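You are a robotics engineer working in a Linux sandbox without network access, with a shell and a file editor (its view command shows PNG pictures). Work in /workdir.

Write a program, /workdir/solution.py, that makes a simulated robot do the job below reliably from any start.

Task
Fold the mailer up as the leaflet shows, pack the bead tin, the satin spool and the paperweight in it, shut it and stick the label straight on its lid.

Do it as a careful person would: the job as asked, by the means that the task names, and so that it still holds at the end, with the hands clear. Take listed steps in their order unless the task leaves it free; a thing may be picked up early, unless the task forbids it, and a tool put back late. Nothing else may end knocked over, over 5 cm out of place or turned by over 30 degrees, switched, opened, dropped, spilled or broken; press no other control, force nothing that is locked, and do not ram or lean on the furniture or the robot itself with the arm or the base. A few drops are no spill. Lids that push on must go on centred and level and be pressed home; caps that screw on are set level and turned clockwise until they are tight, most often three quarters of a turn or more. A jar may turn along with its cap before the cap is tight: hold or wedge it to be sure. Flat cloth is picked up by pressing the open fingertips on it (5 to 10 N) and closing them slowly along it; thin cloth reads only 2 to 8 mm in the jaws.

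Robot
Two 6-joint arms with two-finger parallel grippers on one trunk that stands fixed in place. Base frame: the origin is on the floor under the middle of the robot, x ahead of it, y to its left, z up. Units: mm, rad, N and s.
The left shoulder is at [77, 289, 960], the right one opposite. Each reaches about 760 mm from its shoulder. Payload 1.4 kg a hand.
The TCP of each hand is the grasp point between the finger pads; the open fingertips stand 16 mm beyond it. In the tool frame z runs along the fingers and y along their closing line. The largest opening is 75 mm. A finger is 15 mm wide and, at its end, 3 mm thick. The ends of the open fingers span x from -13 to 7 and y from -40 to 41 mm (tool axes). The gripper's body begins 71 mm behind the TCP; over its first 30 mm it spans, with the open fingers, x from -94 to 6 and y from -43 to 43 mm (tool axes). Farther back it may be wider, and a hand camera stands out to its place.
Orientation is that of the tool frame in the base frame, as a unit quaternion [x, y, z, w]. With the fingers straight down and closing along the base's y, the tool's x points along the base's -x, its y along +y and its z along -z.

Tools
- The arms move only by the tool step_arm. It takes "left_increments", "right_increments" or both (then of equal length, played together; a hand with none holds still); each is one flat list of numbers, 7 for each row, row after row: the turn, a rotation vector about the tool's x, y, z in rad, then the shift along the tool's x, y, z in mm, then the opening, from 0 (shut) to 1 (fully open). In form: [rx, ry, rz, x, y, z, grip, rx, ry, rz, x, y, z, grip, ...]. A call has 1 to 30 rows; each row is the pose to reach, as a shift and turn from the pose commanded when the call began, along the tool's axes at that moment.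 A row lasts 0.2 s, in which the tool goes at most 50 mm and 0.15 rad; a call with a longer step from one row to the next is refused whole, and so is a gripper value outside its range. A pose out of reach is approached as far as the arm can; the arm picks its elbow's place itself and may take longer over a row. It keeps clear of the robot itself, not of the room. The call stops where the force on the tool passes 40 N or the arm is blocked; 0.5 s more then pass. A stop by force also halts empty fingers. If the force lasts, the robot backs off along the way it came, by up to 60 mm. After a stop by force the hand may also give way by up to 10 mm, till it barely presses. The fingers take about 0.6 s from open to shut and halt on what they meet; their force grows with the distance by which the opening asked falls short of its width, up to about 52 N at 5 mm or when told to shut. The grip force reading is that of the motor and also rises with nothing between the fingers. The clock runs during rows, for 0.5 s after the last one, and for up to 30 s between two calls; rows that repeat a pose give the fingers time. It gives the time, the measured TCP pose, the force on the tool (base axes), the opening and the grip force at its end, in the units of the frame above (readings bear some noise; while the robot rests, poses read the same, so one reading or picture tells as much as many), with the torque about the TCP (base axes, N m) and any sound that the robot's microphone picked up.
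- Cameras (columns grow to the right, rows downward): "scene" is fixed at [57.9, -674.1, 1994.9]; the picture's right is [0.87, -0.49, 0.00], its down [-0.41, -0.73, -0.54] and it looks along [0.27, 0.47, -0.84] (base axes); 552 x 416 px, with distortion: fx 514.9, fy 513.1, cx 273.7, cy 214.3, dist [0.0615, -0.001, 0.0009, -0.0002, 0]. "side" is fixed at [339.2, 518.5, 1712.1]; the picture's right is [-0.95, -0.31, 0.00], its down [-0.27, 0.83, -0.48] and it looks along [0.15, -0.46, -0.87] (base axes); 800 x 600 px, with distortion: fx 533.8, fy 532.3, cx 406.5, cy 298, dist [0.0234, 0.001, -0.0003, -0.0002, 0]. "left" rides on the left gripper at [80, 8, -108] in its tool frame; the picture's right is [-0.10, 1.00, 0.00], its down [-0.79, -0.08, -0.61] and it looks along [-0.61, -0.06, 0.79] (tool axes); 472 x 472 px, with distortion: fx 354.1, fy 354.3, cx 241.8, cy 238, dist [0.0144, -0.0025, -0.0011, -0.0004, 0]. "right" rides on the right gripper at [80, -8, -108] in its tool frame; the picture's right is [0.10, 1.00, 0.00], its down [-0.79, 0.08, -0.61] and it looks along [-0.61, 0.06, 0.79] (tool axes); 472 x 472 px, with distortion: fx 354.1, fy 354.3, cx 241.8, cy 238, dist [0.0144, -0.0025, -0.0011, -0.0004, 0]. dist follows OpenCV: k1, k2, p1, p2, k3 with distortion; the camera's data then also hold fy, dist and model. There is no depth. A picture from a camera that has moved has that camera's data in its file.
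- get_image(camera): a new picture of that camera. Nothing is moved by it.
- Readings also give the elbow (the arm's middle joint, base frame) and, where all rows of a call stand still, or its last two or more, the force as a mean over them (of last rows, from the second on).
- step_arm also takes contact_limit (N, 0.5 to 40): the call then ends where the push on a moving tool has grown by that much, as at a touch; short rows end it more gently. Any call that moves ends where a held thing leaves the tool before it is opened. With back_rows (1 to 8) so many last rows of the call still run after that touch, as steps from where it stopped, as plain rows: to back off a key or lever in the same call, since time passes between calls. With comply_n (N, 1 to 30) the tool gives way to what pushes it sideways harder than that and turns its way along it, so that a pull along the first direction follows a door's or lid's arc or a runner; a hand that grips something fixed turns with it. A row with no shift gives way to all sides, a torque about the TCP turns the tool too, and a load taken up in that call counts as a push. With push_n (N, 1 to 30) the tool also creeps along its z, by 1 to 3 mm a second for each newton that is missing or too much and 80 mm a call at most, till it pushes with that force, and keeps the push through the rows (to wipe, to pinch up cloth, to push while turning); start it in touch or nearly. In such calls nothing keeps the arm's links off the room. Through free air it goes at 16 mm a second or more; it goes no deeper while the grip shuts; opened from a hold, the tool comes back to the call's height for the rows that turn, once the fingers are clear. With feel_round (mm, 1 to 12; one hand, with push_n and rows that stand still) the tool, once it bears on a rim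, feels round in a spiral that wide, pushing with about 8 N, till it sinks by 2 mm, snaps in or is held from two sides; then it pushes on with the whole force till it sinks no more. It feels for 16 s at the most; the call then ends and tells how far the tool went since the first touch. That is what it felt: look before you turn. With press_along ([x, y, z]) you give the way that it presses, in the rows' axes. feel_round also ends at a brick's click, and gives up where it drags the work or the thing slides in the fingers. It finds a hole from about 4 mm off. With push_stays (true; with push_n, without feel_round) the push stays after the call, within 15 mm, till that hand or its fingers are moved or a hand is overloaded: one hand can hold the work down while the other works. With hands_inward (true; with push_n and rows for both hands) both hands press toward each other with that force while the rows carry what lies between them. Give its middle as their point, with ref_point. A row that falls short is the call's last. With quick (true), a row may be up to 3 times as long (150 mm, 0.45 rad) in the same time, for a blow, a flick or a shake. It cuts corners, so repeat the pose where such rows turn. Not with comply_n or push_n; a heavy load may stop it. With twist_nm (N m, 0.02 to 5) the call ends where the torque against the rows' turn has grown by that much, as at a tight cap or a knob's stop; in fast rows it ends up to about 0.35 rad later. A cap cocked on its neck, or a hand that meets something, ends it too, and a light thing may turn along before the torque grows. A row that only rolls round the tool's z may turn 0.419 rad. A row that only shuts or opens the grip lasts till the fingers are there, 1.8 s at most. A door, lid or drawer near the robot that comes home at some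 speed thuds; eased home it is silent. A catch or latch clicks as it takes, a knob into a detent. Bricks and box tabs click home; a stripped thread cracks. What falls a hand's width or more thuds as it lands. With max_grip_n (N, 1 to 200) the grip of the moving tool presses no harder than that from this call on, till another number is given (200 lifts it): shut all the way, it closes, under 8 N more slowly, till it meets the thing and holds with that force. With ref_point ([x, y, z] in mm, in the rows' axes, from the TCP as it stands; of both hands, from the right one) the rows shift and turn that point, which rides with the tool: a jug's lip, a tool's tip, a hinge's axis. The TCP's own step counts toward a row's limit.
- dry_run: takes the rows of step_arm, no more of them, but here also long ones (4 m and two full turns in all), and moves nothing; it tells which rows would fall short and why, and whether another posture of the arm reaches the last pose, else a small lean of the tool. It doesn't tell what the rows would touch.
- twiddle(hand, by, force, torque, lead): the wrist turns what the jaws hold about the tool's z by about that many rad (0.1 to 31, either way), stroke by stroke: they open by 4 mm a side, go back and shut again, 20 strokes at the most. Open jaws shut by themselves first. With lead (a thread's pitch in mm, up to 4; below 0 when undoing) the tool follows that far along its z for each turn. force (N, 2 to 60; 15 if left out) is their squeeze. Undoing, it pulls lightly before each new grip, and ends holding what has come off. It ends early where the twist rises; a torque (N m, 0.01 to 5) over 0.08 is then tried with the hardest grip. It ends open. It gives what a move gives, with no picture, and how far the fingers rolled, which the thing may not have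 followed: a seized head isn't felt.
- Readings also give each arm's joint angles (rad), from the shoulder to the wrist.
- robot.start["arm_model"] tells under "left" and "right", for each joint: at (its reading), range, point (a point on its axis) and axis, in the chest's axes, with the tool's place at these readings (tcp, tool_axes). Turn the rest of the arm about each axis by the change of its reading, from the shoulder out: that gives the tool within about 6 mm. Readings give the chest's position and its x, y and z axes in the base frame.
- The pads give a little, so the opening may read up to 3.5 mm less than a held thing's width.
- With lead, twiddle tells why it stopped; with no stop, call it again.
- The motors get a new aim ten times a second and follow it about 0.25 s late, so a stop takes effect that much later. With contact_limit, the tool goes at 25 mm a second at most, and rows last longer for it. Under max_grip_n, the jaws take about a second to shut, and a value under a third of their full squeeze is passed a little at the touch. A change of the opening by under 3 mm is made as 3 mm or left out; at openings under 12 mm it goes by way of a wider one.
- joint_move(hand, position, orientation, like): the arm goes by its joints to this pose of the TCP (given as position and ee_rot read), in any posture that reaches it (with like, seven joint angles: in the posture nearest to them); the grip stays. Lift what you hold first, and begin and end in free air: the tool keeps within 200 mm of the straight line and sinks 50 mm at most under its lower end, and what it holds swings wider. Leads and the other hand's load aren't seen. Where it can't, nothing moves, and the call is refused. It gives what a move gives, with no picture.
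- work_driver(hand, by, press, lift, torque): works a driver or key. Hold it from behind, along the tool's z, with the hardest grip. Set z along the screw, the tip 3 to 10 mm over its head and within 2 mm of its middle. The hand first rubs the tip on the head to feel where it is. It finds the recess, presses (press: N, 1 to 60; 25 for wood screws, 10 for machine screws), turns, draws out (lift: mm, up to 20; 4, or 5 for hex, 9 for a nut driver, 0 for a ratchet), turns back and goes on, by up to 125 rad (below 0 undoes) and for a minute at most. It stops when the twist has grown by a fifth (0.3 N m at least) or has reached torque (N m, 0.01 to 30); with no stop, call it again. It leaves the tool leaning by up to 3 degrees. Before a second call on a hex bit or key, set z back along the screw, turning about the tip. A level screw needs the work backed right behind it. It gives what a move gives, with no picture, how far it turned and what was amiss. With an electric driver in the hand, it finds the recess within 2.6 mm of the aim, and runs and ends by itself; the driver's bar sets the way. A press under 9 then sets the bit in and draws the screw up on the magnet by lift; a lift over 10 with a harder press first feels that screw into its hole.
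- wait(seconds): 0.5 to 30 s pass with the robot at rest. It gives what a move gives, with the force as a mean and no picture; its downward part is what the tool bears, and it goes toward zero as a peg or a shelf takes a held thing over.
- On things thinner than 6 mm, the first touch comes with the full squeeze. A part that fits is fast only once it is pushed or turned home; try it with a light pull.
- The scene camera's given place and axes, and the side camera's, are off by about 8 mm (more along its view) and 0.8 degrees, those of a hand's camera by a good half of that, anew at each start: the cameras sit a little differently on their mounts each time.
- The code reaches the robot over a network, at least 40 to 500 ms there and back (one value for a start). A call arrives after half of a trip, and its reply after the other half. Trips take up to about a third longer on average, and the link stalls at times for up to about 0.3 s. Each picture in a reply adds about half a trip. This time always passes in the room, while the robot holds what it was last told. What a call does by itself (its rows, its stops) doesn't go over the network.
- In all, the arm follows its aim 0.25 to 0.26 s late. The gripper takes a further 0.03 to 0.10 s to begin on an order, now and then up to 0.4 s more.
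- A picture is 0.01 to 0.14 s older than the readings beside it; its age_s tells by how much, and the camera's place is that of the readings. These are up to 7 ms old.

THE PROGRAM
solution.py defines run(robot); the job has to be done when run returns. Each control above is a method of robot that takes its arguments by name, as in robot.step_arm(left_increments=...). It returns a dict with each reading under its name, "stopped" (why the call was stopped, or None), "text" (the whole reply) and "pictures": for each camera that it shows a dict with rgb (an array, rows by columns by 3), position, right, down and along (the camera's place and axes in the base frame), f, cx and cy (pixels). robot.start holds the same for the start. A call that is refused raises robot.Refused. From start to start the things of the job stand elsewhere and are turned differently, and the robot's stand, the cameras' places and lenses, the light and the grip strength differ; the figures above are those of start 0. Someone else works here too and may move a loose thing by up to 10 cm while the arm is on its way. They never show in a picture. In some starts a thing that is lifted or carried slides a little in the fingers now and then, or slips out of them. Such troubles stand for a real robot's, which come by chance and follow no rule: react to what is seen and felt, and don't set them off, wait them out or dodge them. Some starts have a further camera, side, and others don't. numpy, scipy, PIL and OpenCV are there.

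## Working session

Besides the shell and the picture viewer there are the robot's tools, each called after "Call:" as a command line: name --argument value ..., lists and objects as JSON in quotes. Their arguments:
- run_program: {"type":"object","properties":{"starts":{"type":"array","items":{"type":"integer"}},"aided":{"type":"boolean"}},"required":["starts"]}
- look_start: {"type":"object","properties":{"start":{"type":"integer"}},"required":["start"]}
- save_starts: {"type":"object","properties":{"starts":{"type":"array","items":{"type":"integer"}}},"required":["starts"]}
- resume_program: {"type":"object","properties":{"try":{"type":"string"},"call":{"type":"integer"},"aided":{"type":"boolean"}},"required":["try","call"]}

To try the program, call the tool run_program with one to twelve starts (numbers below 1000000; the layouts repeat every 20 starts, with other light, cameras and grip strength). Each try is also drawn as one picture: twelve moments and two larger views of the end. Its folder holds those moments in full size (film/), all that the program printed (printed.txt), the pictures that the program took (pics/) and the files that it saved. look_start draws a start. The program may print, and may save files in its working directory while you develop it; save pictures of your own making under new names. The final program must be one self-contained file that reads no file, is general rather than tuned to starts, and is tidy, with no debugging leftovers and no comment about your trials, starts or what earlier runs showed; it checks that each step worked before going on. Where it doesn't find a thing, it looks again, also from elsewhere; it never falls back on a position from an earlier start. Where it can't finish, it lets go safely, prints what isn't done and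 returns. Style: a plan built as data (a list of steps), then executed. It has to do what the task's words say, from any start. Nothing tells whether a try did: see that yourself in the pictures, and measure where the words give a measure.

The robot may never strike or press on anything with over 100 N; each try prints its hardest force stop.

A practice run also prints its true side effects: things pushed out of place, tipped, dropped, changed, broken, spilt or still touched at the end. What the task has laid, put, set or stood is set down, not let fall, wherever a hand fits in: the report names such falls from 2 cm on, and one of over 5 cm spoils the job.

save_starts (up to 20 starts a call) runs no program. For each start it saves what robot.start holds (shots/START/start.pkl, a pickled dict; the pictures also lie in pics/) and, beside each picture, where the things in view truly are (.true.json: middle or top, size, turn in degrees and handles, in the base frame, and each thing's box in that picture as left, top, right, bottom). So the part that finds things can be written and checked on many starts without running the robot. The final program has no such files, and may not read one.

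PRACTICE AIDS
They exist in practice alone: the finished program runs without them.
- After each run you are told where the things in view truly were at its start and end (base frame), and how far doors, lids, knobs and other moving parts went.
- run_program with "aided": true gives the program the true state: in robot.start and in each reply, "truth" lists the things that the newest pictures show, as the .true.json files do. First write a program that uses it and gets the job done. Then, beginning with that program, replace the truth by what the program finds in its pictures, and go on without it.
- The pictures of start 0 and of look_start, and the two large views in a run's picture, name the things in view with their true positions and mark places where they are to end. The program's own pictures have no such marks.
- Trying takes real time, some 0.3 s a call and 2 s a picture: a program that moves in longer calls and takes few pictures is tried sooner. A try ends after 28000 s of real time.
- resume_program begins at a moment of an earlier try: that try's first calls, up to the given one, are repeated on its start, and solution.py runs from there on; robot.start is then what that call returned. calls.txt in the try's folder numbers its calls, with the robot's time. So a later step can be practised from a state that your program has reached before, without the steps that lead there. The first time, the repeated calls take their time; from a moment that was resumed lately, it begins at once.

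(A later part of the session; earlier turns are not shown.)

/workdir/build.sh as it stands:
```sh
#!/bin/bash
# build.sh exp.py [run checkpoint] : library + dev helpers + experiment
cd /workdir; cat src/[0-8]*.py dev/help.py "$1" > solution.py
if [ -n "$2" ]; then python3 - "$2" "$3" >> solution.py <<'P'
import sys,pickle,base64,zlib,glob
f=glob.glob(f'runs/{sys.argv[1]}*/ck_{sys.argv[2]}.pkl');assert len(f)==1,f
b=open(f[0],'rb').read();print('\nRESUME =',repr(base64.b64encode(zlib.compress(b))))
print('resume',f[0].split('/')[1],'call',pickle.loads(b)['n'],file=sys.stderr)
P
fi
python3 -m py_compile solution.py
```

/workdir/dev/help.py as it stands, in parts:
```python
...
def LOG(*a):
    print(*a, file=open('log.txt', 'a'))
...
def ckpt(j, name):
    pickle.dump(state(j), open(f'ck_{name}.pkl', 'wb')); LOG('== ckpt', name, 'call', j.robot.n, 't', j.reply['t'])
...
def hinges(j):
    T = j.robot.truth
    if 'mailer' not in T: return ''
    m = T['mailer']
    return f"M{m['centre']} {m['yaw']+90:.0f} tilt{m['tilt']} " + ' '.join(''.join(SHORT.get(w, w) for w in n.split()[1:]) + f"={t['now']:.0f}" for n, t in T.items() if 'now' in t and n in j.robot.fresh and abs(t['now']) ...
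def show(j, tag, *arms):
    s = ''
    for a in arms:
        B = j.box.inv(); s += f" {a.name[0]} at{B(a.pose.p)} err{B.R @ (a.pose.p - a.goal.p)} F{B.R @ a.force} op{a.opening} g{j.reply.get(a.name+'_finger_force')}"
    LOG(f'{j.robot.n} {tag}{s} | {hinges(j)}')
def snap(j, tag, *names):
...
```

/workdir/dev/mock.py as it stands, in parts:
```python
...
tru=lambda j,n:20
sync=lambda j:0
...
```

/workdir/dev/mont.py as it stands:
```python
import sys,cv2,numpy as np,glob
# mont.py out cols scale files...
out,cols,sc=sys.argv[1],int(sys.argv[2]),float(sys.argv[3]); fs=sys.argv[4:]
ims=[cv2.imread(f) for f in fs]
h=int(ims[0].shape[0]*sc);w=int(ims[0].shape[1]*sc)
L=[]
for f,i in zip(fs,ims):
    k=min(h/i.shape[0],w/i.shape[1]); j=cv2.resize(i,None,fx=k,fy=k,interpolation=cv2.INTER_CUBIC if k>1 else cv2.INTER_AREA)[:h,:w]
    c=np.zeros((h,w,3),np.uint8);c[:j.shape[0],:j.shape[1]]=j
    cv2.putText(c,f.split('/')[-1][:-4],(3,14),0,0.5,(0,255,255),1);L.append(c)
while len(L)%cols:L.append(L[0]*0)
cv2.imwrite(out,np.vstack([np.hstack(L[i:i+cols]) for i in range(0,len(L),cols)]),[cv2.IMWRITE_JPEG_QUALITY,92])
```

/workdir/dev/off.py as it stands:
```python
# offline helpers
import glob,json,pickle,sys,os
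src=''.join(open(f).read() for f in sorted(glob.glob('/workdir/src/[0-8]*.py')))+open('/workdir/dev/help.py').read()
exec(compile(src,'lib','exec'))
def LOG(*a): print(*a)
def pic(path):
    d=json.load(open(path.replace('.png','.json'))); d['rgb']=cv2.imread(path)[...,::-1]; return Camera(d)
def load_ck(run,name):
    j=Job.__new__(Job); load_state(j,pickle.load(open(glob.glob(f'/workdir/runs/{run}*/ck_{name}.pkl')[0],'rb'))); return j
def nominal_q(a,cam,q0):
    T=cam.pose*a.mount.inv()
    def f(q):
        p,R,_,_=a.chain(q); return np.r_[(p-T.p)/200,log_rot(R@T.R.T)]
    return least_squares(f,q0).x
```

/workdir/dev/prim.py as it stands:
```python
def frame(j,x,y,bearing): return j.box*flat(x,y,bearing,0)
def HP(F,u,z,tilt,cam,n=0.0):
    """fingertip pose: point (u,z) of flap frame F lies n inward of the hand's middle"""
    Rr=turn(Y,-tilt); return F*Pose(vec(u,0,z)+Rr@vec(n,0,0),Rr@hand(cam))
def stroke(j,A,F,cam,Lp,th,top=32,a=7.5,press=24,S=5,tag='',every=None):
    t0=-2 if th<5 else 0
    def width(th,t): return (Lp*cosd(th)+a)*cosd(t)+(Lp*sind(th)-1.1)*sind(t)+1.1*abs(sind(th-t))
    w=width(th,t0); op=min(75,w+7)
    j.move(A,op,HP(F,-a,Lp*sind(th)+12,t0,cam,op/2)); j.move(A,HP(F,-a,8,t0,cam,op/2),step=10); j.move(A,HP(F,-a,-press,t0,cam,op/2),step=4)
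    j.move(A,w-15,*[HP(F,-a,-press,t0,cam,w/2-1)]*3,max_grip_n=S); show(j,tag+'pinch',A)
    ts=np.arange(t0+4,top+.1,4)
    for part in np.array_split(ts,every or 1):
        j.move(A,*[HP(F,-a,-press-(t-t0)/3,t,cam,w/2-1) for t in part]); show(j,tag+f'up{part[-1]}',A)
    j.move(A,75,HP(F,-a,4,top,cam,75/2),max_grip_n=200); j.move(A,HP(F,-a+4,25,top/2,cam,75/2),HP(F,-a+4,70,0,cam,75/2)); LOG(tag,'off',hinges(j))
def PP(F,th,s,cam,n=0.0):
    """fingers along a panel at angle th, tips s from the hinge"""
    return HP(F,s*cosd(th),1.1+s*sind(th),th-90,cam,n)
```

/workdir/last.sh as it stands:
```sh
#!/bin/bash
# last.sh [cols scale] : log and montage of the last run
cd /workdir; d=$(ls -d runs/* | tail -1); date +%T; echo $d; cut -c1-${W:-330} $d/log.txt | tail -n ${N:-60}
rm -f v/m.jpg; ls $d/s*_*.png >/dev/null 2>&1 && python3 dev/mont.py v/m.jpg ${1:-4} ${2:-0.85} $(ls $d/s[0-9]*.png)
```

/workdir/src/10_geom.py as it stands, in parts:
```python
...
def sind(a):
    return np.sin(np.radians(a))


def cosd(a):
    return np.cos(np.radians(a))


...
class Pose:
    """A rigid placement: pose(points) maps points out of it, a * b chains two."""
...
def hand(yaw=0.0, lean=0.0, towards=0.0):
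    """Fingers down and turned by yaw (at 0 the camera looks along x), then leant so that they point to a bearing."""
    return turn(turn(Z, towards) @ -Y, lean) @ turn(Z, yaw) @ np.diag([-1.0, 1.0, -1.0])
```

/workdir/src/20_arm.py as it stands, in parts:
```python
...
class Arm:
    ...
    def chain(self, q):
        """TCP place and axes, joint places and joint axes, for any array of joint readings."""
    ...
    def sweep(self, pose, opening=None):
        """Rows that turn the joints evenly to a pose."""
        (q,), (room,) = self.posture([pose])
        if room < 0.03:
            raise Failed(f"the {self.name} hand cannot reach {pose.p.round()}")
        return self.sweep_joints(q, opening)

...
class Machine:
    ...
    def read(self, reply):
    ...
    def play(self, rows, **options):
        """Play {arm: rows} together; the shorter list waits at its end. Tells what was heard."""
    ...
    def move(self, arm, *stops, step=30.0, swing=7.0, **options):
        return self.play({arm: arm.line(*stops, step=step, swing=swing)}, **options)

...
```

Call:
resume_program --try "011_start14" --call 67 --aided true

```text
start 14: the program ran to its end; ended at 154 s after 28 calls; force stops 0; side effects: none; picture: runs/019_start14/film.png
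truly, at the start (base frame, mm): mailer middle [356.0, 108.0, 741.0], turned -88.0 degrees; bead tin middle [399.0, -214.0, 758.0], turned -74.0 degrees; mailer inside top [360.0, 108.0, 743.0], turned -88.0 degrees; satin spool middle [312.0, -230.0, 758.0], turned -74.0 degrees; paperweight middle [482.0, -185.0, 758.0], turned -68.0 degrees; label middle [371.0, 424.0, 815.0], turned -107.0 degrees; mailer left outer wall middle [352.0, 228.0, 741.0], turned to -0.0 degrees (shut 90.0, open 0.0); mailer left wall top middle [350.0, 263.0, 741.0], turned to 0.0 degrees (shut 90.0, open 0.0); mailer left front ear middle [268.0, 213.0, 741.0], turned to -0.0 degrees (shut 90.0, open 0.0); mailer left back ear middle [436.0, 220.0, 741.0], turned to 0.0 degrees (shut 90.0, open 0.0); mailer front wall middle [271.0, 105.0, 741.0], turned to 0.0 degrees (shut 90.0, open 0.0); mailer left inner wall middle [349.0, 297.0, 741.0], turned to 0.0 degrees (shut 90.0, open 0.0); mailer back wall middle [442.0, 111.0, 741.0], turned to -0.0 degrees (shut 90.0, open 0.0); mailer left lid wing middle [522.0, 215.0, 741.0], turned to 0.0 degrees (shut 90.0, open 0.0); mailer lid middle [526.0, 115.0, 741.0], turned to -0.0 degrees (shut 90.0, open 0.0); mailer right outer wall middle [361.0, -12.0, 741.0], turned to -0.0 degrees (shut 90.0, open 0.0)
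truly, at the end (base frame, mm): mailer middle [350.0, 109.0, 742.0], turned -88.0 degrees; bead tin middle [399.0, -214.0, 758.0], turned -74.0 degrees; mailer inside top [354.0, 109.0, 743.0], turned -88.0 degrees; satin spool middle [312.0, -230.0, 758.0], turned -74.0 degrees; paperweight middle [482.0, -185.0, 758.0], turned -68.0 degrees; label middle [371.0, 424.0, 815.0], turned -107.0 degrees; mailer front wall middle [265.0, 105.0, 745.0], turned to 6.4 degrees (shut 90.0, open 0.0); mailer left front ear middle [262.0, 214.0, 745.0], turned to 0.0 degrees (shut 90.0, open 0.0); mailer left outer wall middle [345.0, 229.0, 742.0], turned to 0.0 degrees (shut 90.0, open 0.0); mailer right front ear middle [270.0, -3.0, 745.0], turned to 0.0 degrees (shut 90.0, open 0.0); mailer left wall top middle [344.0, 263.0, 742.0], turned to -0.0 degrees (shut 90.0, open 0.0); mailer right outer wall middle [354.0, -11.0, 742.0], turned to 0.0 degrees (shut 90.0, open 0.0); mailer back wall middle [435.0, 112.0, 742.0], turned to -0.0 degrees (shut 90.0, open 0.0); mailer left inner wall middle [343.0, 298.0, 742.0], turned to -0.0 degrees (shut 90.0, open 0.0); mailer left back ear middle [430.0, 220.0, 742.0], turned to 0.0 degrees (shut 90.0, open 0.0); mailer right wall top middle [355.0, -46.0, 742.0], turned to -0.0 degrees (shut 90.0, open 0.0)
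truly, parts that move: mailer left outer wall turns from 90 (shut) to 0 (open) degrees: -0 at the start, -0 to 0.1 on the way, 0 at the end; mailer left wall top turns from 90 (shut) to 0 (open) degrees: 0 at the start, 0 to 0 on the way, -0 at the end; mailer left front ear turns from 90 (shut) to 0 (open) degrees: -0 at the start, -0 to -0 on the way, 0 at the end; mailer left back ear turns from 90 (shut) to 0 (open) degrees: 0 at the start, 0 to 0 on the way, 0 at the end; mailer front wall turns from 90 (shut) to 0 (open) degrees: 0 at the start, 0 to 20.2 on the way, 6.4 at the end; mailer left inner wall turns from 90 (shut) to 0 (open) degrees: 0 at the start, 0 to 0 on the way, -0 at the end; mailer back wall turns from 90 (shut) to 0 (open) degrees: -0 at the start, -0 to -0 on the way, -0 at the end; mailer left lid wing turns from 90 (shut) to 0 (open) degrees: 0 at the start, 0 to 0 on the way, 0 at the end
```

```bash
cd /workdir && ./last.sh 3 0.8
```

```text
23:47:18
runs/019_start14
72 0pinch l at[-81.4  29.9   1.5] err[-0.5 -0.1 26.7] F[-6.4  0.3 24.1] op68.8 g18.9 | M[356.0, 108.0, 741.0] 2 tilt0 
73 0up10.0 l at[-80.7  30.2   8.5] err[-0.2  0.2 30.5] F[-6.3 -0.6 20.7] op68.3 g4.4 | M[356.0, 108.0, 741.0] 2 tilt0 fw=13
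74 0up22.0 l at[-74.7  29.4  13.6] err[ 3.8 -0.6 32.7] F[ 2.2 -1.6 18.5] op56.1 g0.0 | M[355.0, 108.0, 741.0] 2 tilt0 fw=3
75 0up30.0 l at[-73.2  28.6  17.4] err[ 3.1 -1.4 34.8] F[ 4.6 -1.8 15.1] op56.4 g0.0 | M[355.0, 108.0, 741.0] 2 tilt0 fw=3
0 off M[355.0, 108.0, 742.0] 2 tilt0 fw=3
== ckpt s0 call 77 t 129.0
81 1pinch l at[-83.3  29.4   1.6] err[-2.4 -0.6 26.8] F[-4.9 -2.3 24.3] op69.2 g3.3 | M[354.0, 108.0, 741.0] 2 tilt0 fw=3
82 1up10.0 l at[-82.3  29.6   8.8] err[-2.  -0.4 30.8] F[-3.2 -2.6 22.7] op68.1 g5.5 | M[354.0, 108.0, 741.0] 2 tilt0 fw=16
83 1up22.0 l at[-76.1  29.   13.7] err[ 2.3 -1.  32.9] F[ 4.5 -3.6 18. ] op55.4 g0.1 | M[353.0, 108.0, 741.0] 2 tilt0 fw=6
84 1up30.0 l at[-74.4  28.8  17.3] err[ 1.9 -1.2 34.8] F[ 0.4 -0.9 14.8] op55.4 g0.1 | M[353.0, 108.0, 741.0] 2 tilt0 fw=6
1 off M[353.0, 108.0, 742.0] 2 tilt0 fw=6
== ckpt s1 call 86 t 141.6
90 2pinch l at[-81.8  29.    2.4] err[-0.9 -1.  26.4] F[-5.5 -3.3 22.7] op69.5 g21.1 | M[353.0, 108.0, 741.0] 2 tilt0 fw=6
91 2up12.0 l at[-80.5  29.2  10.3] err[-0.4 -0.8 31.2] F[-4.  -1.9 20.9] op69.0 g2.1 | M[353.0, 108.0, 741.0] 2 tilt0 fw=20
92 2up24.0 l at[-75.1  28.4  14.5] err[ 2.7 -1.6 32.6] F[ 1.7 -2.1 17.2] op55.0 g0.1 | M[351.0, 107.0, 741.0] 2 tilt0 fw=6
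93 2up32.0 l at[-73.2  28.4  18.2] err[ 2.4 -1.6 34.7] F[-0.2 -0.8 15.9] op55.0 g0.1 | M[351.0, 107.0, 741.0] 2 tilt0 fw=6
2 off M[350.0, 109.0, 742.0] 2 tilt0 fw=6
== ckpt s2 call 95 t 153.9
```

```bash
cd /workdir && python3 - <<'E'
s=open('dev/prim.py').read()
a=s.index('def stroke'); b=s.index('def PP')
s=s[:a]+'''def stroke(j,A,F,cam,Lp,th,top=34,a=7.5,press=24,short=(7,10,13),P=0,tag='',every=None):
    t0=-2 if th<5 else 0
    def width(th,t): return (Lp*cosd(th)+a)*cosd(t)+(Lp*sind(th)-1.1)*sind(t)+1.1*abs(sind(th-t))
    w=width(th,t0); op=min(75,w+7)
    j.move(A,op,HP(F,-a,Lp*sind(th)+12,t0,cam,op/2)); j.move(A,HP(F,-a,8,t0,cam,op/2),step=10); j.move(A,HP(F,-a,-press,t0,cam,op/2),step=4)
    j.move(A,w-short[0],*[HP(F,-a-P,-press,t0,cam,w/2-2)]*3); show(j,tag+'pinch',A)
    ts=np.arange(t0+4,top+.1,4)
    for part in np.array_split(ts,every or 1):
        j.move(A,*[s for t in part for s in (w-short[int(t>12)+int(t>24)],HP(F,-a-P,-press-(t-t0)/3,t,cam,w/2-2))]); show(j,tag+f'up{part[-1]}',A)
    j.move(A,75,HP(F,-a,4,top,cam,75/2)); j.move(A,HP(F,-a+4,25,top/2,cam,75/2),HP(F,-a+4,70,0,cam,75/2)); LOG(tag,'off',hinges(j))
'''+s[b:]
open('dev/prim.py','w').write(s)
E
cat > dev/e4.py <<'E'
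def experiment(j):
    L,R=j.arms; F=frame(j,-54,30,180); cam=90; Lp=63.4
    j.play({L:L.sweep(HP(F,-6,80,0,cam,37),75)})
    for i in range(3):
        stroke(j,L,F,cam,Lp,tru(j,'front wall'),tag=f'{i}',every=4,P=6); sync(j); F=frame(j,-54,30,180); ckpt(j,f's{i}')
E
cat dev/prim.py dev/e4.py > /tmp/e.py; ./build.sh /tmp/e.py 011 cal && python3 dev/mock.py 14
```

```text
mock t 39 okresume 011_start14 call 67
```

Call:
resume_program --try "011_start14" --call 67 --aided true

```text
start 14: the program ran to its end; ended at 157 s after 31 calls; force stops 0; side effects: none; picture: runs/020_start14/film.png
truly, at the start (base frame, mm): mailer middle [356.0, 108.0, 741.0], turned -88.0 degrees; bead tin middle [399.0, -214.0, 758.0], turned -74.0 degrees; mailer inside top [360.0, 108.0, 743.0], turned -88.0 degrees; satin spool middle [312.0, -230.0, 758.0], turned -74.0 degrees; paperweight middle [482.0, -185.0, 758.0], turned -68.0 degrees; label middle [371.0, 424.0, 815.0], turned -107.0 degrees; mailer left outer wall middle [352.0, 228.0, 741.0], turned to -0.0 degrees (shut 90.0, open 0.0); mailer left wall top middle [350.0, 263.0, 741.0], turned to 0.0 degrees (shut 90.0, open 0.0); mailer left front ear middle [268.0, 213.0, 741.0], turned to -0.0 degrees (shut 90.0, open 0.0); mailer left back ear middle [436.0, 220.0, 741.0], turned to 0.0 degrees (shut 90.0, open 0.0); mailer front wall middle [271.0, 105.0, 741.0], turned to 0.0 degrees (shut 90.0, open 0.0); mailer left inner wall middle [349.0, 297.0, 741.0], turned to 0.0 degrees (shut 90.0, open 0.0); mailer back wall middle [442.0, 111.0, 741.0], turned to -0.0 degrees (shut 90.0, open 0.0); mailer left lid wing middle [522.0, 215.0, 741.0], turned to 0.0 degrees (shut 90.0,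 open 0.0); mailer lid middle [526.0, 115.0, 741.0], turned to -0.0 degrees (shut 90.0, open 0.0); mailer right outer wall middle [361.0, -12.0, 741.0], turned to -0.0 degrees (shut 90.0, open 0.0)
truly, at the end (base frame, mm): mailer middle [356.0, 109.0, 742.0], turned -88.0 degrees; bead tin middle [399.0, -214.0, 758.0], turned -74.0 degrees; mailer inside top [360.0, 110.0, 743.0], turned -88.0 degrees; satin spool middle [312.0, -230.0, 758.0], turned -74.0 degrees; paperweight middle [482.0, -185.0, 758.0], turned -68.0 degrees; label middle [371.0, 424.0, 815.0], turned -107.0 degrees; mailer front wall middle [270.0, 106.0, 743.0], turned to 2.9 degrees (shut 90.0, open 0.0); mailer left front ear middle [267.0, 215.0, 743.0], turned to 0.1 degrees (shut 90.0, open 0.0); mailer left outer wall middle [351.0, 229.0, 742.0], turned to 0.4 degrees (shut 90.0, open 0.0); mailer right front ear middle [276.0, -3.0, 743.0], turned to 0.3 degrees (shut 90.0, open 0.0); mailer left wall top middle [349.0, 264.0, 742.0], turned to -0.1 degrees (shut 90.0, open 0.0); mailer right outer wall middle [360.0, -10.0, 742.0], turned to 0.2 degrees (shut 90.0, open 0.0); mailer back wall middle [441.0, 113.0, 742.0], turned to -0.0 degrees (shut 90.0, open 0.0); mailer left inner wall middle [348.0, 298.0, 742.0], turned to -0.1 degrees (shut 90.0, open 0.0); mailer left back ear middle [435.0, 221.0, 742.0], turned to 0.3 degrees (shut 90.0, open 0.0); mailer right wall top middle [362.0, -45.0, 742.0], turned to 0.0 degrees (shut 90.0, open 0.0)
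truly, parts that move: mailer left outer wall turns from 90 (shut) to 0 (open) degrees: -0 at the start, -0 to 0.5 on the way, 0.4 at the end; mailer left wall top turns from 90 (shut) to 0 (open) degrees: 0 at the start, -0.1 to 0 on the way, -0.1 at the end; mailer left front ear turns from 90 (shut) to 0 (open) degrees: -0 at the start, -0 to 0.1 on the way, 0.1 at the end; mailer left back ear turns from 90 (shut) to 0 (open) degrees: 0 at the start, 0 to 0.3 on the way, 0.3 at the end; mailer front wall turns from 90 (shut) to 0 (open) degrees: 0 at the start, 0 to 15.1 on the way, 2.9 at the end; mailer left inner wall turns from 90 (shut) to 0 (open) degrees: 0 at the start, -0.1 to 0 on the way, -0.1 at the end; mailer back wall turns from 90 (shut) to 0 (open) degrees: -0 at the start, -0.1 to -0 on the way, -0 at the end; mailer left lid wing turns from 90 (shut) to 0 (open) degrees: 0 at the start, 0 to 0 on the way, 0 at the end
```

```bash
cd /workdir && ./last.sh 3 0.8
```

```text
23:49:20
runs/020_start14
72 0pinch l at[-82.1  29.7   1.9] err[-8.2 -0.3 27.1] F[-9.  -2.1 25.6] op67.2 g16.0 | M[355.0, 108.0, 741.0] 2 tilt0 fw=1 Row=1
73 0up10.0 l at[-81.2  29.8   9.4] err[-7.8 -0.2 31.6] F[-7.2 -0.6 20.8] op66.7 g13.6 | M[355.0, 108.0, 741.0] 2 tilt0 fw=15 Row=1
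74 0up18.0 l at[-79.9  29.3  13.3] err[-7.6 -0.7 33.6] F[-4.4 -0.1 20.1] op60.0 g0.0 | M[358.0, 108.0, 742.0] 2 tilt0 
75 0up26.0 l at[-76.7  29.   16.2] err[-6.1 -1.  34.9] F[ 0.2 -1.6 16.3] op56.4 g0.0 | M[357.0, 108.0, 742.0] 2 tilt0 
76 0up34.0 l at[-75.3  28.1  19.8] err[-7.1 -1.9 37.1] F[-1.5  0.6 15.5] op56.4 g0.0 | M[357.0, 108.0, 742.0] 2 tilt0 
0 off M[357.0, 108.0, 742.0] 2 tilt0 
== ckpt s0 call 78 t 130.3
82 1pinch l at[-82.3  29.1   1.9] err[-8.4 -0.9 27. ] F[-7.3 -3.1 25.2] op66.9 g15.8 | M[355.0, 108.0, 741.0] 2 tilt0 fw=1 Row=1
83 1up10.0 l at[-81.5  29.2   9.4] err[-8.1 -0.8 31.6] F[-5.5 -1.7 21.7] op66.5 g13.3 | M[355.0, 108.0, 741.0] 2 tilt0 fw=15 Row=1
84 1up18.0 l at[-80.   28.8  12.9] err[-7.7 -1.2 33.2] F[-3.   0.1 16.9] op59.8 g0.1 | M[359.0, 108.0, 742.0] 2 tilt0 
85 1up26.0 l at[-76.8  28.6  15.7] err[-6.3 -1.3 34.3] F[-0.  -1.2 16.1] op56.1 g0.1 | M[359.0, 108.0, 742.0] 2 tilt0 
86 1up34.0 l at[-74.6  28.6  19.2] err[-6.4 -1.4 36.5] F[-1.4 -1.1 14. ] op56.1 g0.1 | M[359.0, 108.0, 742.0] 2 tilt0 
1 off M[357.0, 109.0, 742.0] 2 tilt0 
== ckpt s1 call 88 t 143.7
92 2pinch l at[-82.9  30.2   2. ] err[-9.   0.2 27.1] F[-9.9 -1.9 26.4] op66.5 g14.2 | M[355.0, 109.0, 742.0] 2 tilt0 fw=1
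93 2up10.0 l at[-82.2  30.1   9.5] err[-8.8  0.1 31.7] F[-8.2 -1.2 22.8] op66.0 g11.7 | M[355.0, 109.0, 741.0] 2 tilt0 fw=15
94 2up18.0 l at[-80.9  29.7  13.3] err[-8.6 -0.3 33.7] F[-3.6  0.4 19.8] op60.3 g0.0 | M[356.0, 109.0, 742.0] 2 tilt0 fw=3
95 2up26.0 l at[-77.4  29.5  16.4] err[-6.8 -0.5 35.1] F[ 0.2 -1.3 17.4] op56.6 g0.1 | M[356.0, 109.0, 742.0] 2 tilt0 fw=3
96 2up34.0 l at[-75.1  29.5  20. ] err[-6.8 -0.5 37.3] F[-0.7 -0.4 15.4] op56.8 g0.0 | M[356.0, 109.0, 742.0] 2 tilt0 fw=3
2 off M[356.0, 109.0, 742.0] 2 tilt0 fw=3
== ckpt s2 call 98 t 156.7
```

```bash
cd /workdir && cat > dev/e4.py <<'E'
def experiment(j):
    L,R=j.arms; F=frame(j,-54,0,180); cam=90; Lp=54.4
    j.play({L:L.sweep(HP(F,-6,80,0,cam,37),75)})
    for i in range(3):
        stroke(j,L,F,cam,Lp,tru(j,'front wall'),tag=f'{i}',every=3,P=0,a=16,short=(6,9.2,12.4)); sync(j); F=frame(j,-54,0,180); ckpt(j,f's{i}')
E
cat dev/prim.py dev/e4.py > /tmp/e.py; ./build.sh /tmp/e.py 011 cal && python3 dev/mock.py 14
```

```text
mock t 38 okresume 011_start14 call 67
```

Call:
resume_program --try "011_start14" --call 67 --aided true

```text
start 14: the program ran to its end; ended at 122 s after 5 calls; force stops 1, the hardest at 40 N; side effects: none; picture: runs/021_start14/film.png
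truly, at the start (base frame, mm): mailer middle [356.0, 108.0, 741.0], turned -88.0 degrees; bead tin middle [399.0, -214.0, 758.0], turned -74.0 degrees; mailer inside top [360.0, 108.0, 743.0], turned -88.0 degrees; satin spool middle [312.0, -230.0, 758.0], turned -74.0 degrees; paperweight middle [482.0, -185.0, 758.0], turned -68.0 degrees; label middle [371.0, 424.0, 815.0], turned -107.0 degrees; mailer left outer wall middle [352.0, 228.0, 741.0], turned to -0.0 degrees (shut 90.0, open 0.0); mailer left wall top middle [350.0, 263.0, 741.0], turned to 0.0 degrees (shut 90.0, open 0.0); mailer left front ear middle [268.0, 213.0, 741.0], turned to -0.0 degrees (shut 90.0, open 0.0); mailer left back ear middle [436.0, 220.0, 741.0], turned to 0.0 degrees (shut 90.0, open 0.0); mailer front wall middle [271.0, 105.0, 741.0], turned to 0.0 degrees (shut 90.0, open 0.0); mailer left inner wall middle [349.0, 297.0, 741.0], turned to 0.0 degrees (shut 90.0, open 0.0); mailer back wall middle [442.0, 111.0, 741.0], turned to -0.0 degrees (shut 90.0, open 0.0); mailer left lid wing middle [522.0, 215.0, 741.0], turned to 0.0 degrees (shut 90.0, open 0.0); mailer lid middle [526.0, 115.0, 741.0], turned to -0.0 degrees (shut 90.0, open 0.0); mailer right outer wall middle [361.0, -12.0, 741.0], turned to -0.0 degrees (shut 90.0, open 0.0)
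truly, at the end (base frame, mm): mailer middle [356.0, 108.0, 741.0], turned -88.0 degrees; bead tin middle [399.0, -214.0, 758.0], turned -74.0 degrees; mailer inside top [360.0, 109.0, 743.0], turned -88.0 degrees; satin spool middle [312.0, -230.0, 758.0], turned -74.0 degrees; paperweight middle [482.0, -185.0, 758.0], turned -68.0 degrees; label middle [371.0, 424.0, 815.0], turned -107.0 degrees; mailer front wall middle [270.0, 106.0, 742.0], turned to 0.6 degrees (shut 90.0, open 0.0); mailer left front ear middle [268.0, 215.0, 742.0], turned to 0.0 degrees (shut 90.0, open 0.0); mailer right front ear middle [275.0, -3.0, 742.0], turned to 0.1 degrees (shut 90.0, open 0.0); mailer left outer wall middle [352.0, 228.0, 742.0], turned to 0.1 degrees (shut 90.0, open 0.0); mailer right outer wall middle [359.0, -12.0, 742.0], turned to 0.1 degrees (shut 90.0, open 0.0); mailer back wall middle [441.0, 111.0, 742.0], turned to 0.0 degrees (shut 90.0, open 0.0); mailer left wall top middle [351.0, 263.0, 742.0], turned to -0.0 degrees (shut 90.0, open 0.0); mailer right wall top middle [360.0, -46.0, 742.0], turned to -0.0 degrees (shut 90.0, open 0.0); mailer left back ear middle [436.0, 220.0, 742.0], turned to 0.0 degrees (shut 90.0, open 0.0); mailer right back ear middle [443.0, 2.0, 742.0], turned to 0.0 degrees (shut 90.0, open 0.0)
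truly, parts that move: mailer left outer wall turns from 90 (shut) to 0 (open) degrees: -0 at the start, -0 to 0.1 on the way, 0.1 at the end; mailer left wall top turns from 90 (shut) to 0 (open) degrees: 0 at the start, 0 to 0 on the way, -0 at the end; mailer left front ear turns from 90 (shut) to 0 (open) degrees: -0 at the start, -0 to -0 on the way, 0 at the end; mailer left back ear turns from 90 (shut) to 0 (open) degrees: 0 at the start, 0 to 0 on the way, 0 at the end; mailer front wall turns from 90 (shut) to 0 (open) degrees: 0 at the start, 0 to 0.6 on the way, 0.6 at the end; mailer left inner wall turns from 90 (shut) to 0 (open) degrees: 0 at the start, 0 to 0 on the way, 0 at the end; mailer back wall turns from 90 (shut) to 0 (open) degrees: -0 at the start, -0 to -0 on the way, 0 at the end; mailer left lid wing turns from 90 (shut) to 0 (open) degrees: 0 at the start, 0 to 0 on the way, 0 at the end
EXC
```

```bash
cd /workdir && ./last.sh 3 0.8
```

```text
23:51:30
runs/021_start14
   call 72 ['stops so far: 1, the hardest at 40 N', 'stopped in row 2 (left hand): the force on the tool passed its limit at 40 N (the readings are from after the stop); the commanded pose is now the measured one'] stopped in row 2 (left hand): the force on the tool passed its limit at 40 N (the readings are from after the stop)
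'{i}',every=3,P=0,a=16,short=(6,9.2,12.4)); sync(j); F=frame(j,-54,0,180); ckpt(j,f's{i}')
    ~~~~~~^^^^^^^^^^^^^^^^^^^^^^^^^^^^^^^^^^^^^^^^^^^^^^^^^^^^^^^^^^^^^^^^^^^^^^^^^^^^^^^^^
  File "solution.py", line 627, in stroke
    j.move(A,w-short[0],*[HP(F,-a-P,-press,t0,cam,w/2-2)]*3); show(j,tag+'pinch',A)
    ~~~~~~^^^^^^^^^^^^^^^^^^^^^^^^^^^^^^^^^^^^^^^^^^^^^^^^^^
  File "solution.py", line 335, in move
    return self.play({arm: arm.line(*stops, step=step, swing=swing)}, **options)
           ~~~~~~~~~^^^^^^^^^^^^^^^^^^^^^^^^^^^^^^^^^^^^^^^^^^^^^^^^^^^^^^^^^^^^
  File "solution.py", line 331, in play
    raise Failed(f"the arm stopped short: {self.reply['stopped'] or 'out of reach'}")
<run_path>.Failed: the arm stopped short: stopped in row 2 (left hand): the force on the tool passed its limit at 40 N (the readings are from after the stop); the commanded pose is now the measured one
```

```bash
cd /workdir && tail -6 runs/021_start14/rec.txt | awk '$1==1{printf "q-cmd:"; for(i=2;i<=7;i++) printf " %.3f",$(i+6)-$i; printf " F:"; for(i=14;i<=19;i++) printf " %.2f",$i; print ""}'; tail -56 runs/020_start14/rec.txt | awk '$1==1{printf "q-cmd:"; for(i=2;i<=7;i++) printf " %.3f",$(i+6)-$i; printf " F:"; for(i=14;i<=19;i++) printf " %.2f",$i; print ""}' | head -8; ls runs/021_start14 runs/021_start14/film
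```

```text
q-cmd: -0.000 -0.004 0.002 -0.003 -0.008 -0.001 F: -0.30 -1.00 1.40 0.04 0.08 0.06
q-cmd: 0.004 -0.084 -0.015 0.100 0.003 0.001 F: -6.00 1.70 22.80 -0.31 -0.24 -0.08
q-cmd: 0.020 -0.085 -0.010 0.121 0.018 0.024 F: 0.00 -0.80 0.60 0.08 0.01 -0.03
q-cmd: 0.003 -0.087 -0.024 0.113 0.008 0.003 F: -3.70 1.10 26.90 -0.43 0.21 -0.07
q-cmd: 0.027 -0.077 -0.026 0.137 0.012 0.032 F: -8.90 -2.40 25.60 -0.24 -1.05 -0.17
q-cmd: 0.022 -0.078 -0.024 0.133 0.014 0.022 F: -7.20 -0.90 20.80 -0.26 -1.17 -0.21
q-cmd: 0.010 -0.074 -0.024 0.129 -0.005 0.021 F: -4.40 -0.30 20.10 -0.11 -0.78 -0.11
q-cmd: 0.007 -0.068 -0.026 0.123 -0.004 0.028 F: 0.30 -1.60 16.30 -0.18 -0.61 -0.11
q-cmd: 0.007 -0.063 -0.023 0.124 -0.011 0.023 F: -1.50 0.50 15.50 -0.20 -0.55 -0.11
q-cmd: -0.003 0.016 -0.003 0.030 -0.018 0.007 F: 3.60 -1.30 -3.30 0.03 0.08 0.08
q-cmd: -0.004 0.007 -0.006 0.000 -0.002 0.002 F: -0.90 0.20 0.00 -0.03 -0.02 -0.02
runs/021_start14:
calls.txt
film
film.png
log.txt
printed.txt
rec.txt
solution.py

runs/021_start14/film:
00_106s.png
01_106s.png
02_112s.png
03_112s.png
04_112s.png
05_112s.png
06_119s.png
07_119s.png
08_119s.png
09_119s.png
10_122s.png
11_122s.png
```

```bash
cd /workdir && cat > dev/e4.py <<'E'
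def experiment(j):
    L,R=j.arms; B=j.box
    def H(z): return B*Pose((0,40,z),hand(90,30,-90))
    j.play({L:L.sweep(H(80),0)}); j.move(L,H(10)); j.move(L,H(-20),step=5); show(j,'hold',L); ckpt(j,'hold')
    F=frame(j,0,-158,-90); cam=90; Lp=61.4; op=60
    def K(u,z,t): return HP(F,u,z,t,cam,-op/2)
    j.play({R:R.sweep(K(Lp+5,80,-6),op)}); j.move(R,K(Lp+5,10,-6)); j.move(R,K(Lp+5,-5,-6),step=3); show(j,'down',R)
    for d in (10,20,30):
        j.move(R,K(Lp-d,-5,-6),step=4); show(j,f'd{d}',R)
    for z in (5,15,25,35,45):
        j.move(R,K(np.sqrt(Lp**2-z*z)-25,z,-6-z/4),step=3); show(j,f'z{z}',R)
    snap(j,'a','side','right')
    for u in (0,-20):
        j.move(R,K(u,45,-15),step=4); show(j,f'u{u}',R)
    j.move(R,K(20,45,-15),step=4); show(j,'rest',R); snap(j,'b','side','right')
E
cat dev/prim.py dev/e4.py > /tmp/e.py; ./build.sh /tmp/e.py 011 cal && python3 dev/mock.py 14
```

```text
mock t 30 okresume 011_start14 call 67
```

Call:
resume_program --try "011_start14" --call 67 --aided true

```text
start 14: the program ran to its end; ended at 145 s after 21 calls; force stops 0; side effects: order box is still touched; picture: runs/022_start14/film.png
truly, at the start (base frame, mm): mailer middle [356.0, 108.0, 741.0], turned -88.0 degrees; bead tin middle [399.0, -214.0, 758.0], turned -74.0 degrees; mailer inside top [360.0, 108.0, 743.0], turned -88.0 degrees; satin spool middle [312.0, -230.0, 758.0], turned -74.0 degrees; paperweight middle [482.0, -185.0, 758.0], turned -68.0 degrees; label middle [371.0, 424.0, 815.0], turned -107.0 degrees; mailer left outer wall middle [352.0, 228.0, 741.0], turned to -0.0 degrees (shut 90.0, open 0.0); mailer left wall top middle [350.0, 263.0, 741.0], turned to 0.0 degrees (shut 90.0, open 0.0); mailer left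 front ear middle [268.0, 213.0, 741.0], turned to -0.0 degrees (shut 90.0, open 0.0); mailer left back ear middle [436.0, 220.0, 741.0], turned to 0.0 degrees (shut 90.0, open 0.0); mailer front wall middle [271.0, 105.0, 741.0], turned to 0.0 degrees (shut 90.0, open 0.0); mailer left inner wall middle [349.0, 297.0, 741.0], turned to 0.0 degrees (shut 90.0, open 0.0); mailer back wall middle [442.0, 111.0, 741.0], turned to -0.0 degrees (shut 90.0, open 0.0); mailer left lid wing middle [522.0, 215.0, 741.0], turned to 0.0 degrees (shut 90.0, open 0.0); mailer lid middle [526.0, 115.0, 741.0], turned to -0.0 degrees (shut 90.0, open 0.0); mailer right outer wall middle [361.0, -12.0, 741.0], turned to -0.0 degrees (shut 90.0, open 0.0)
truly, at the end (base frame, mm): mailer middle [363.0, 94.0, 741.0], turned -88.0 degrees; bead tin middle [399.0, -214.0, 758.0], turned -74.0 degrees; mailer inside top [367.0, 94.0, 743.0], turned -88.0 degrees; satin spool middle [312.0, -230.0, 758.0], turned -74.0 degrees; paperweight middle [482.0, -185.0, 758.0], turned -68.0 degrees; label middle [371.0, 424.0, 815.0], turned -107.0 degrees; mailer right wall top middle [370.0, -60.0, 742.0], turned to 0.0 degrees (shut 90.0, open 0.0); mailer right outer wall middle [368.0, -26.0, 741.0], turned to 0.0 degrees (shut 90.0, open 0.0); mailer left outer wall middle [358.0, 214.0, 741.0], turned to 0.0 degrees (shut 90.0, open 0.0); mailer right inner wall middle [371.0, -95.0, 742.0], turned to -0.0 degrees (shut 90.0, open 0.0); mailer front wall middle [278.0, 91.0, 742.0], turned to 0.1 degrees (shut 90.0, open 0.0); mailer left front ear middle [275.0, 199.0, 742.0], turned to 0.0 degrees (shut 90.0, open 0.0); mailer back wall middle [449.0, 98.0, 741.0], turned to 0.0 degrees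 (shut 90.0, open 0.0); mailer right front ear middle [284.0, -18.0, 742.0], turned to -0.0 degrees (shut 90.0, open 0.0); mailer left back ear middle [443.0, 206.0, 742.0], turned to 0.0 degrees (shut 90.0, open 0.0); mailer left wall top middle [357.0, 249.0, 742.0], turned to -0.0 degrees (shut 90.0, open 0.0)
truly, parts that move: mailer left outer wall turns from 90 (shut) to 0 (open) degrees: -0 at the start, -0 to -0 on the way, 0 at the end; mailer left wall top turns from 90 (shut) to 0 (open) degrees: 0 at the start, 0 to 0 on the way, -0 at the end; mailer left front ear turns from 90 (shut) to 0 (open) degrees: -0 at the start, -0 to -0 on the way, 0 at the end; mailer left back ear turns from 90 (shut) to 0 (open) degrees: 0 at the start, 0 to 0 on the way, 0 at the end; mailer front wall turns from 90 (shut) to 0 (open) degrees: 0 at the start, 0 to 0.1 on the way, 0.1 at the end; mailer left inner wall turns from 90 (shut) to 0 (open) degrees: 0 at the start, 0 to 0 on the way, -0 at the end; mailer back wall turns from 90 (shut) to 0 (open) degrees: -0 at the start, -0 to -0 on the way, 0 at the end; mailer left lid wing turns from 90 (shut) to 0 (open) degrees: 0 at the start, 0 to 0.1 on the way, 0.1 at the end
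```

```bash
cd /workdir && ./last.sh 4 0.8
```

```text
23:53:49
runs/022_start14
70 hold l at[ 6.4 29.3  6.1] err[  6.4 -10.7  26.1] F[-3.   3.7 12.2] op0.0 g40.9 | M[363.0, 96.0, 741.0] 2 tilt0 
== ckpt hold call 70 t 120.7
73 down r at[  -0.9 -195.5    4.8] err[-0.9 -0.9  6.7] F[-2.2 -1.5  4.2] op60.0 g0.0 | M[363.0, 95.0, 741.0] 2 tilt0 
74 d10 r at[  -1.2 -193.7    3.7] err[ -1.2 -14.2   5.5] F[-0.2 -4.1  3.8] op60.0 g0.4 | M[363.0, 95.0, 741.0] 2 tilt0 
75 d20 r at[  -1.7 -186.7    3.3] err[ -1.7 -17.1   5.1] F[-1.7 -3.2  3.1] op60.0 g0.7 | M[363.0, 95.0, 741.0] 2 tilt0 
76 d30 r at[  -1.8 -178.3    3. ] err[ -1.8 -18.8   4.9] F[-2.  -4.1  3.6] op60.3 g0.6 | M[363.0, 95.0, 741.0] 2 tilt0 
77 z5 r at[  -5.5 -168.8    6.6] err[-5.5 -4.4 -2.1] F[ 2.7  2.2 -0.8] op60.0 g0.0 | M[363.0, 95.0, 741.0] 2 tilt0 
78 z15 r at[  -0.8 -162.6   19.3] err[-0.8  0.4 -0.8] F[ 4.6  2.8 -1. ] op60.0 g0.1 | M[363.0, 94.0, 741.0] 2 tilt0 
79 z25 r at[  -0.7 -159.9   29.7] err[-0.7 -0.1 -1.6] F[4.2 2.  1.3] op60.0 g0.1 | M[363.0, 94.0, 741.0] 2 tilt0 
80 z35 r at[   0.2 -154.7   41.1] err[ 0.2 -0.2 -1.5] F[1.3 1.4 0.1] op60.0 g0.0 | M[363.0, 94.0, 741.0] 2 tilt0 
81 z45 r at[   0.1 -147.6   51.3] err[ 0.1 -1.5 -2.6] F[-0.3 -0.2 -1.1] op60.0 g0.0 | M[363.0, 94.0, 741.0] 2 tilt0 
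83 snap a | M[363.0, 94.0, 741.0] 2 tilt0 
84 u0 r at[   0.2 -130.2   52.8] err[ 0.2 -1.2  0. ] F[-2.9 -2.1  0.5] op60.0 g0.0 | M[363.0, 94.0, 741.0] 2 tilt0 
85 u-20 r at[   0.1 -110.1   51.7] err[ 0.2 -1.1 -1. ] F[-3.3 -2.3  0.9] op60.0 g0.1 | M[363.0, 94.0, 741.0] 2 tilt0 
86 rest r at[  -1.2 -149.1   50.9] err[-1.2 -0.1 -1.9] F[2.5 1.5 0.1] op60.0 g0.0 | M[363.0, 94.0, 741.0] 2 tilt0 
88 snap b | M[363.0, 94.0, 741.0] 2 tilt0 
```

```bash
cd /workdir && cat > /tmp/k.py <<'E'
exec(open('dev/off.py').read())
j=load_ck('011','cal')
D=np.vstack([np.loadtxt(f) for f in glob.glob('runs/0*/rec.txt') if 'runs/021' not in f])
D=np.unique(D,axis=0)
T=[];E=[]
for r in D:
    a=j.left if r[0]>0 else j.right
    p,R,pts,ax=a.chain(r[7:13]); tau=np.cross(ax,p-pts)@r[13:16]/1000+ax@r[16:19]
    T.append(tau);E.append(r[7:13]-r[1:7])
T=np.array(T);E=np.array(E)
np.set_printoptions(precision=3)
for k in range(6):
    m=np.abs(E[:,k])>0.012
    K=(T[m,k]@E[m,k])/(E[m,k]@E[m,k]); print(k,m.sum(),round(K,1),'res',np.std(T[m,k]-K*E[m,k]).round(2),'max',np.abs(E[:,k]).max().round(3), 'free res',np.std(T[~m,k]).round(2),np.std(E[~m,k]).round(4))
import matplotlib
E
python3 /tmp/k.py 2>&1 | grep -v -i "matplotlib\|Traceback\|File"; tail -36 runs/022_start14/rec.txt | awk '$1==1{printf "q-cmd:"; for(i=2;i<=7;i++) printf " %.3f",$(i+6)-$i; printf " F:"; for(i=14;i<=19;i++) printf " %.2f",$i; print ""}' | head -4
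```

```text
0 20 5.0 res 0.82 max 0.319 free res 0.26 0.0037
1 65 60.8 res 1.68 max 0.195 free res 0.25 0.0037
2 45 27.1 res 1.17 max 0.177 free res 0.58 0.0045
3 69 11.5 res 0.77 max 0.366 free res 0.42 0.0033
4 41 5.1 res 0.54 max 0.482 free res 0.11 0.0048
5 40 2.3 res 0.18 max 0.251 free res 0.09 0.0031
q-cmd: -0.002 -0.002 -0.002 0.000 0.006 -0.008 F: 0.30 -0.50 0.10 0.05 0.03 -0.02
q-cmd: 0.001 -0.003 -0.003 0.004 0.005 -0.003 F: -0.90 1.00 2.20 0.03 0.06 -0.05
q-cmd: -0.010 -0.042 -0.007 0.034 -0.101 -0.004 F: -3.10 3.60 12.20 0.01 0.03 0.02
q-cmd: -0.010 -0.038 -0.010 0.032 -0.107 -0.003 F: -2.30 2.80 11.10 0.06 0.01 0.03
```

```bash
cd /workdir && cat >> /tmp/k.py <<'E'
E
python3 - <<'E' 2>&1 | tail -40
exec(open('/tmp/k.py').read().split('for k in range(6)')[0])
ok=np.abs(E).max(axis=1)<0.16
T=T[ok];E=E[ok]
for k in range(6):
    o=np.argsort(E[:,k]); 
    print(k,' '.join(f'{E[i,k].mean():.3f}:{T[i,k].mean():.2f}' for i in [o[(E[o,k]>=a)&(E[o,k]<b)] for a,b in zip([-1,-.08,-.05,-.025,-.012,-.005,0,.005,.012,.025,.05,.08],[-.08,-.05,-.025,-.012,-.005,0,.005,.012,.025,.05,.08,1])] if len(i)))
E
```

```text
0 -0.014:-0.83 -0.009:-0.48 -0.003:0.04 0.002:0.06 0.007:0.38 0.018:1.25 0.028:1.96
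1 -0.086:-5.75 -0.071:-5.05 -0.038:-2.88 -0.022:-0.60 -0.007:-0.17 -0.002:-0.15 0.003:-0.07 0.008:-0.15 0.014:0.18
2 -0.028:-1.89 -0.022:-1.09 -0.009:-0.29 -0.001:-0.50 0.001:-0.36 0.009:0.85
3 -0.007:0.12 -0.001:-0.33 0.002:0.17 0.009:-0.00 0.020:-0.54 0.032:0.34 0.051:1.18 0.114:1.65
4 -0.107:-1.22 -0.016:0.05 -0.006:-0.05 -0.004:-0.04 0.003:0.01 0.009:0.05 0.015:0.09 0.034:0.25 0.054:0.53
5 -0.014:-0.21 -0.007:-0.03 -0.003:-0.09 0.002:0.02 0.007:0.04 0.020:0.21 0.030:0.31
```

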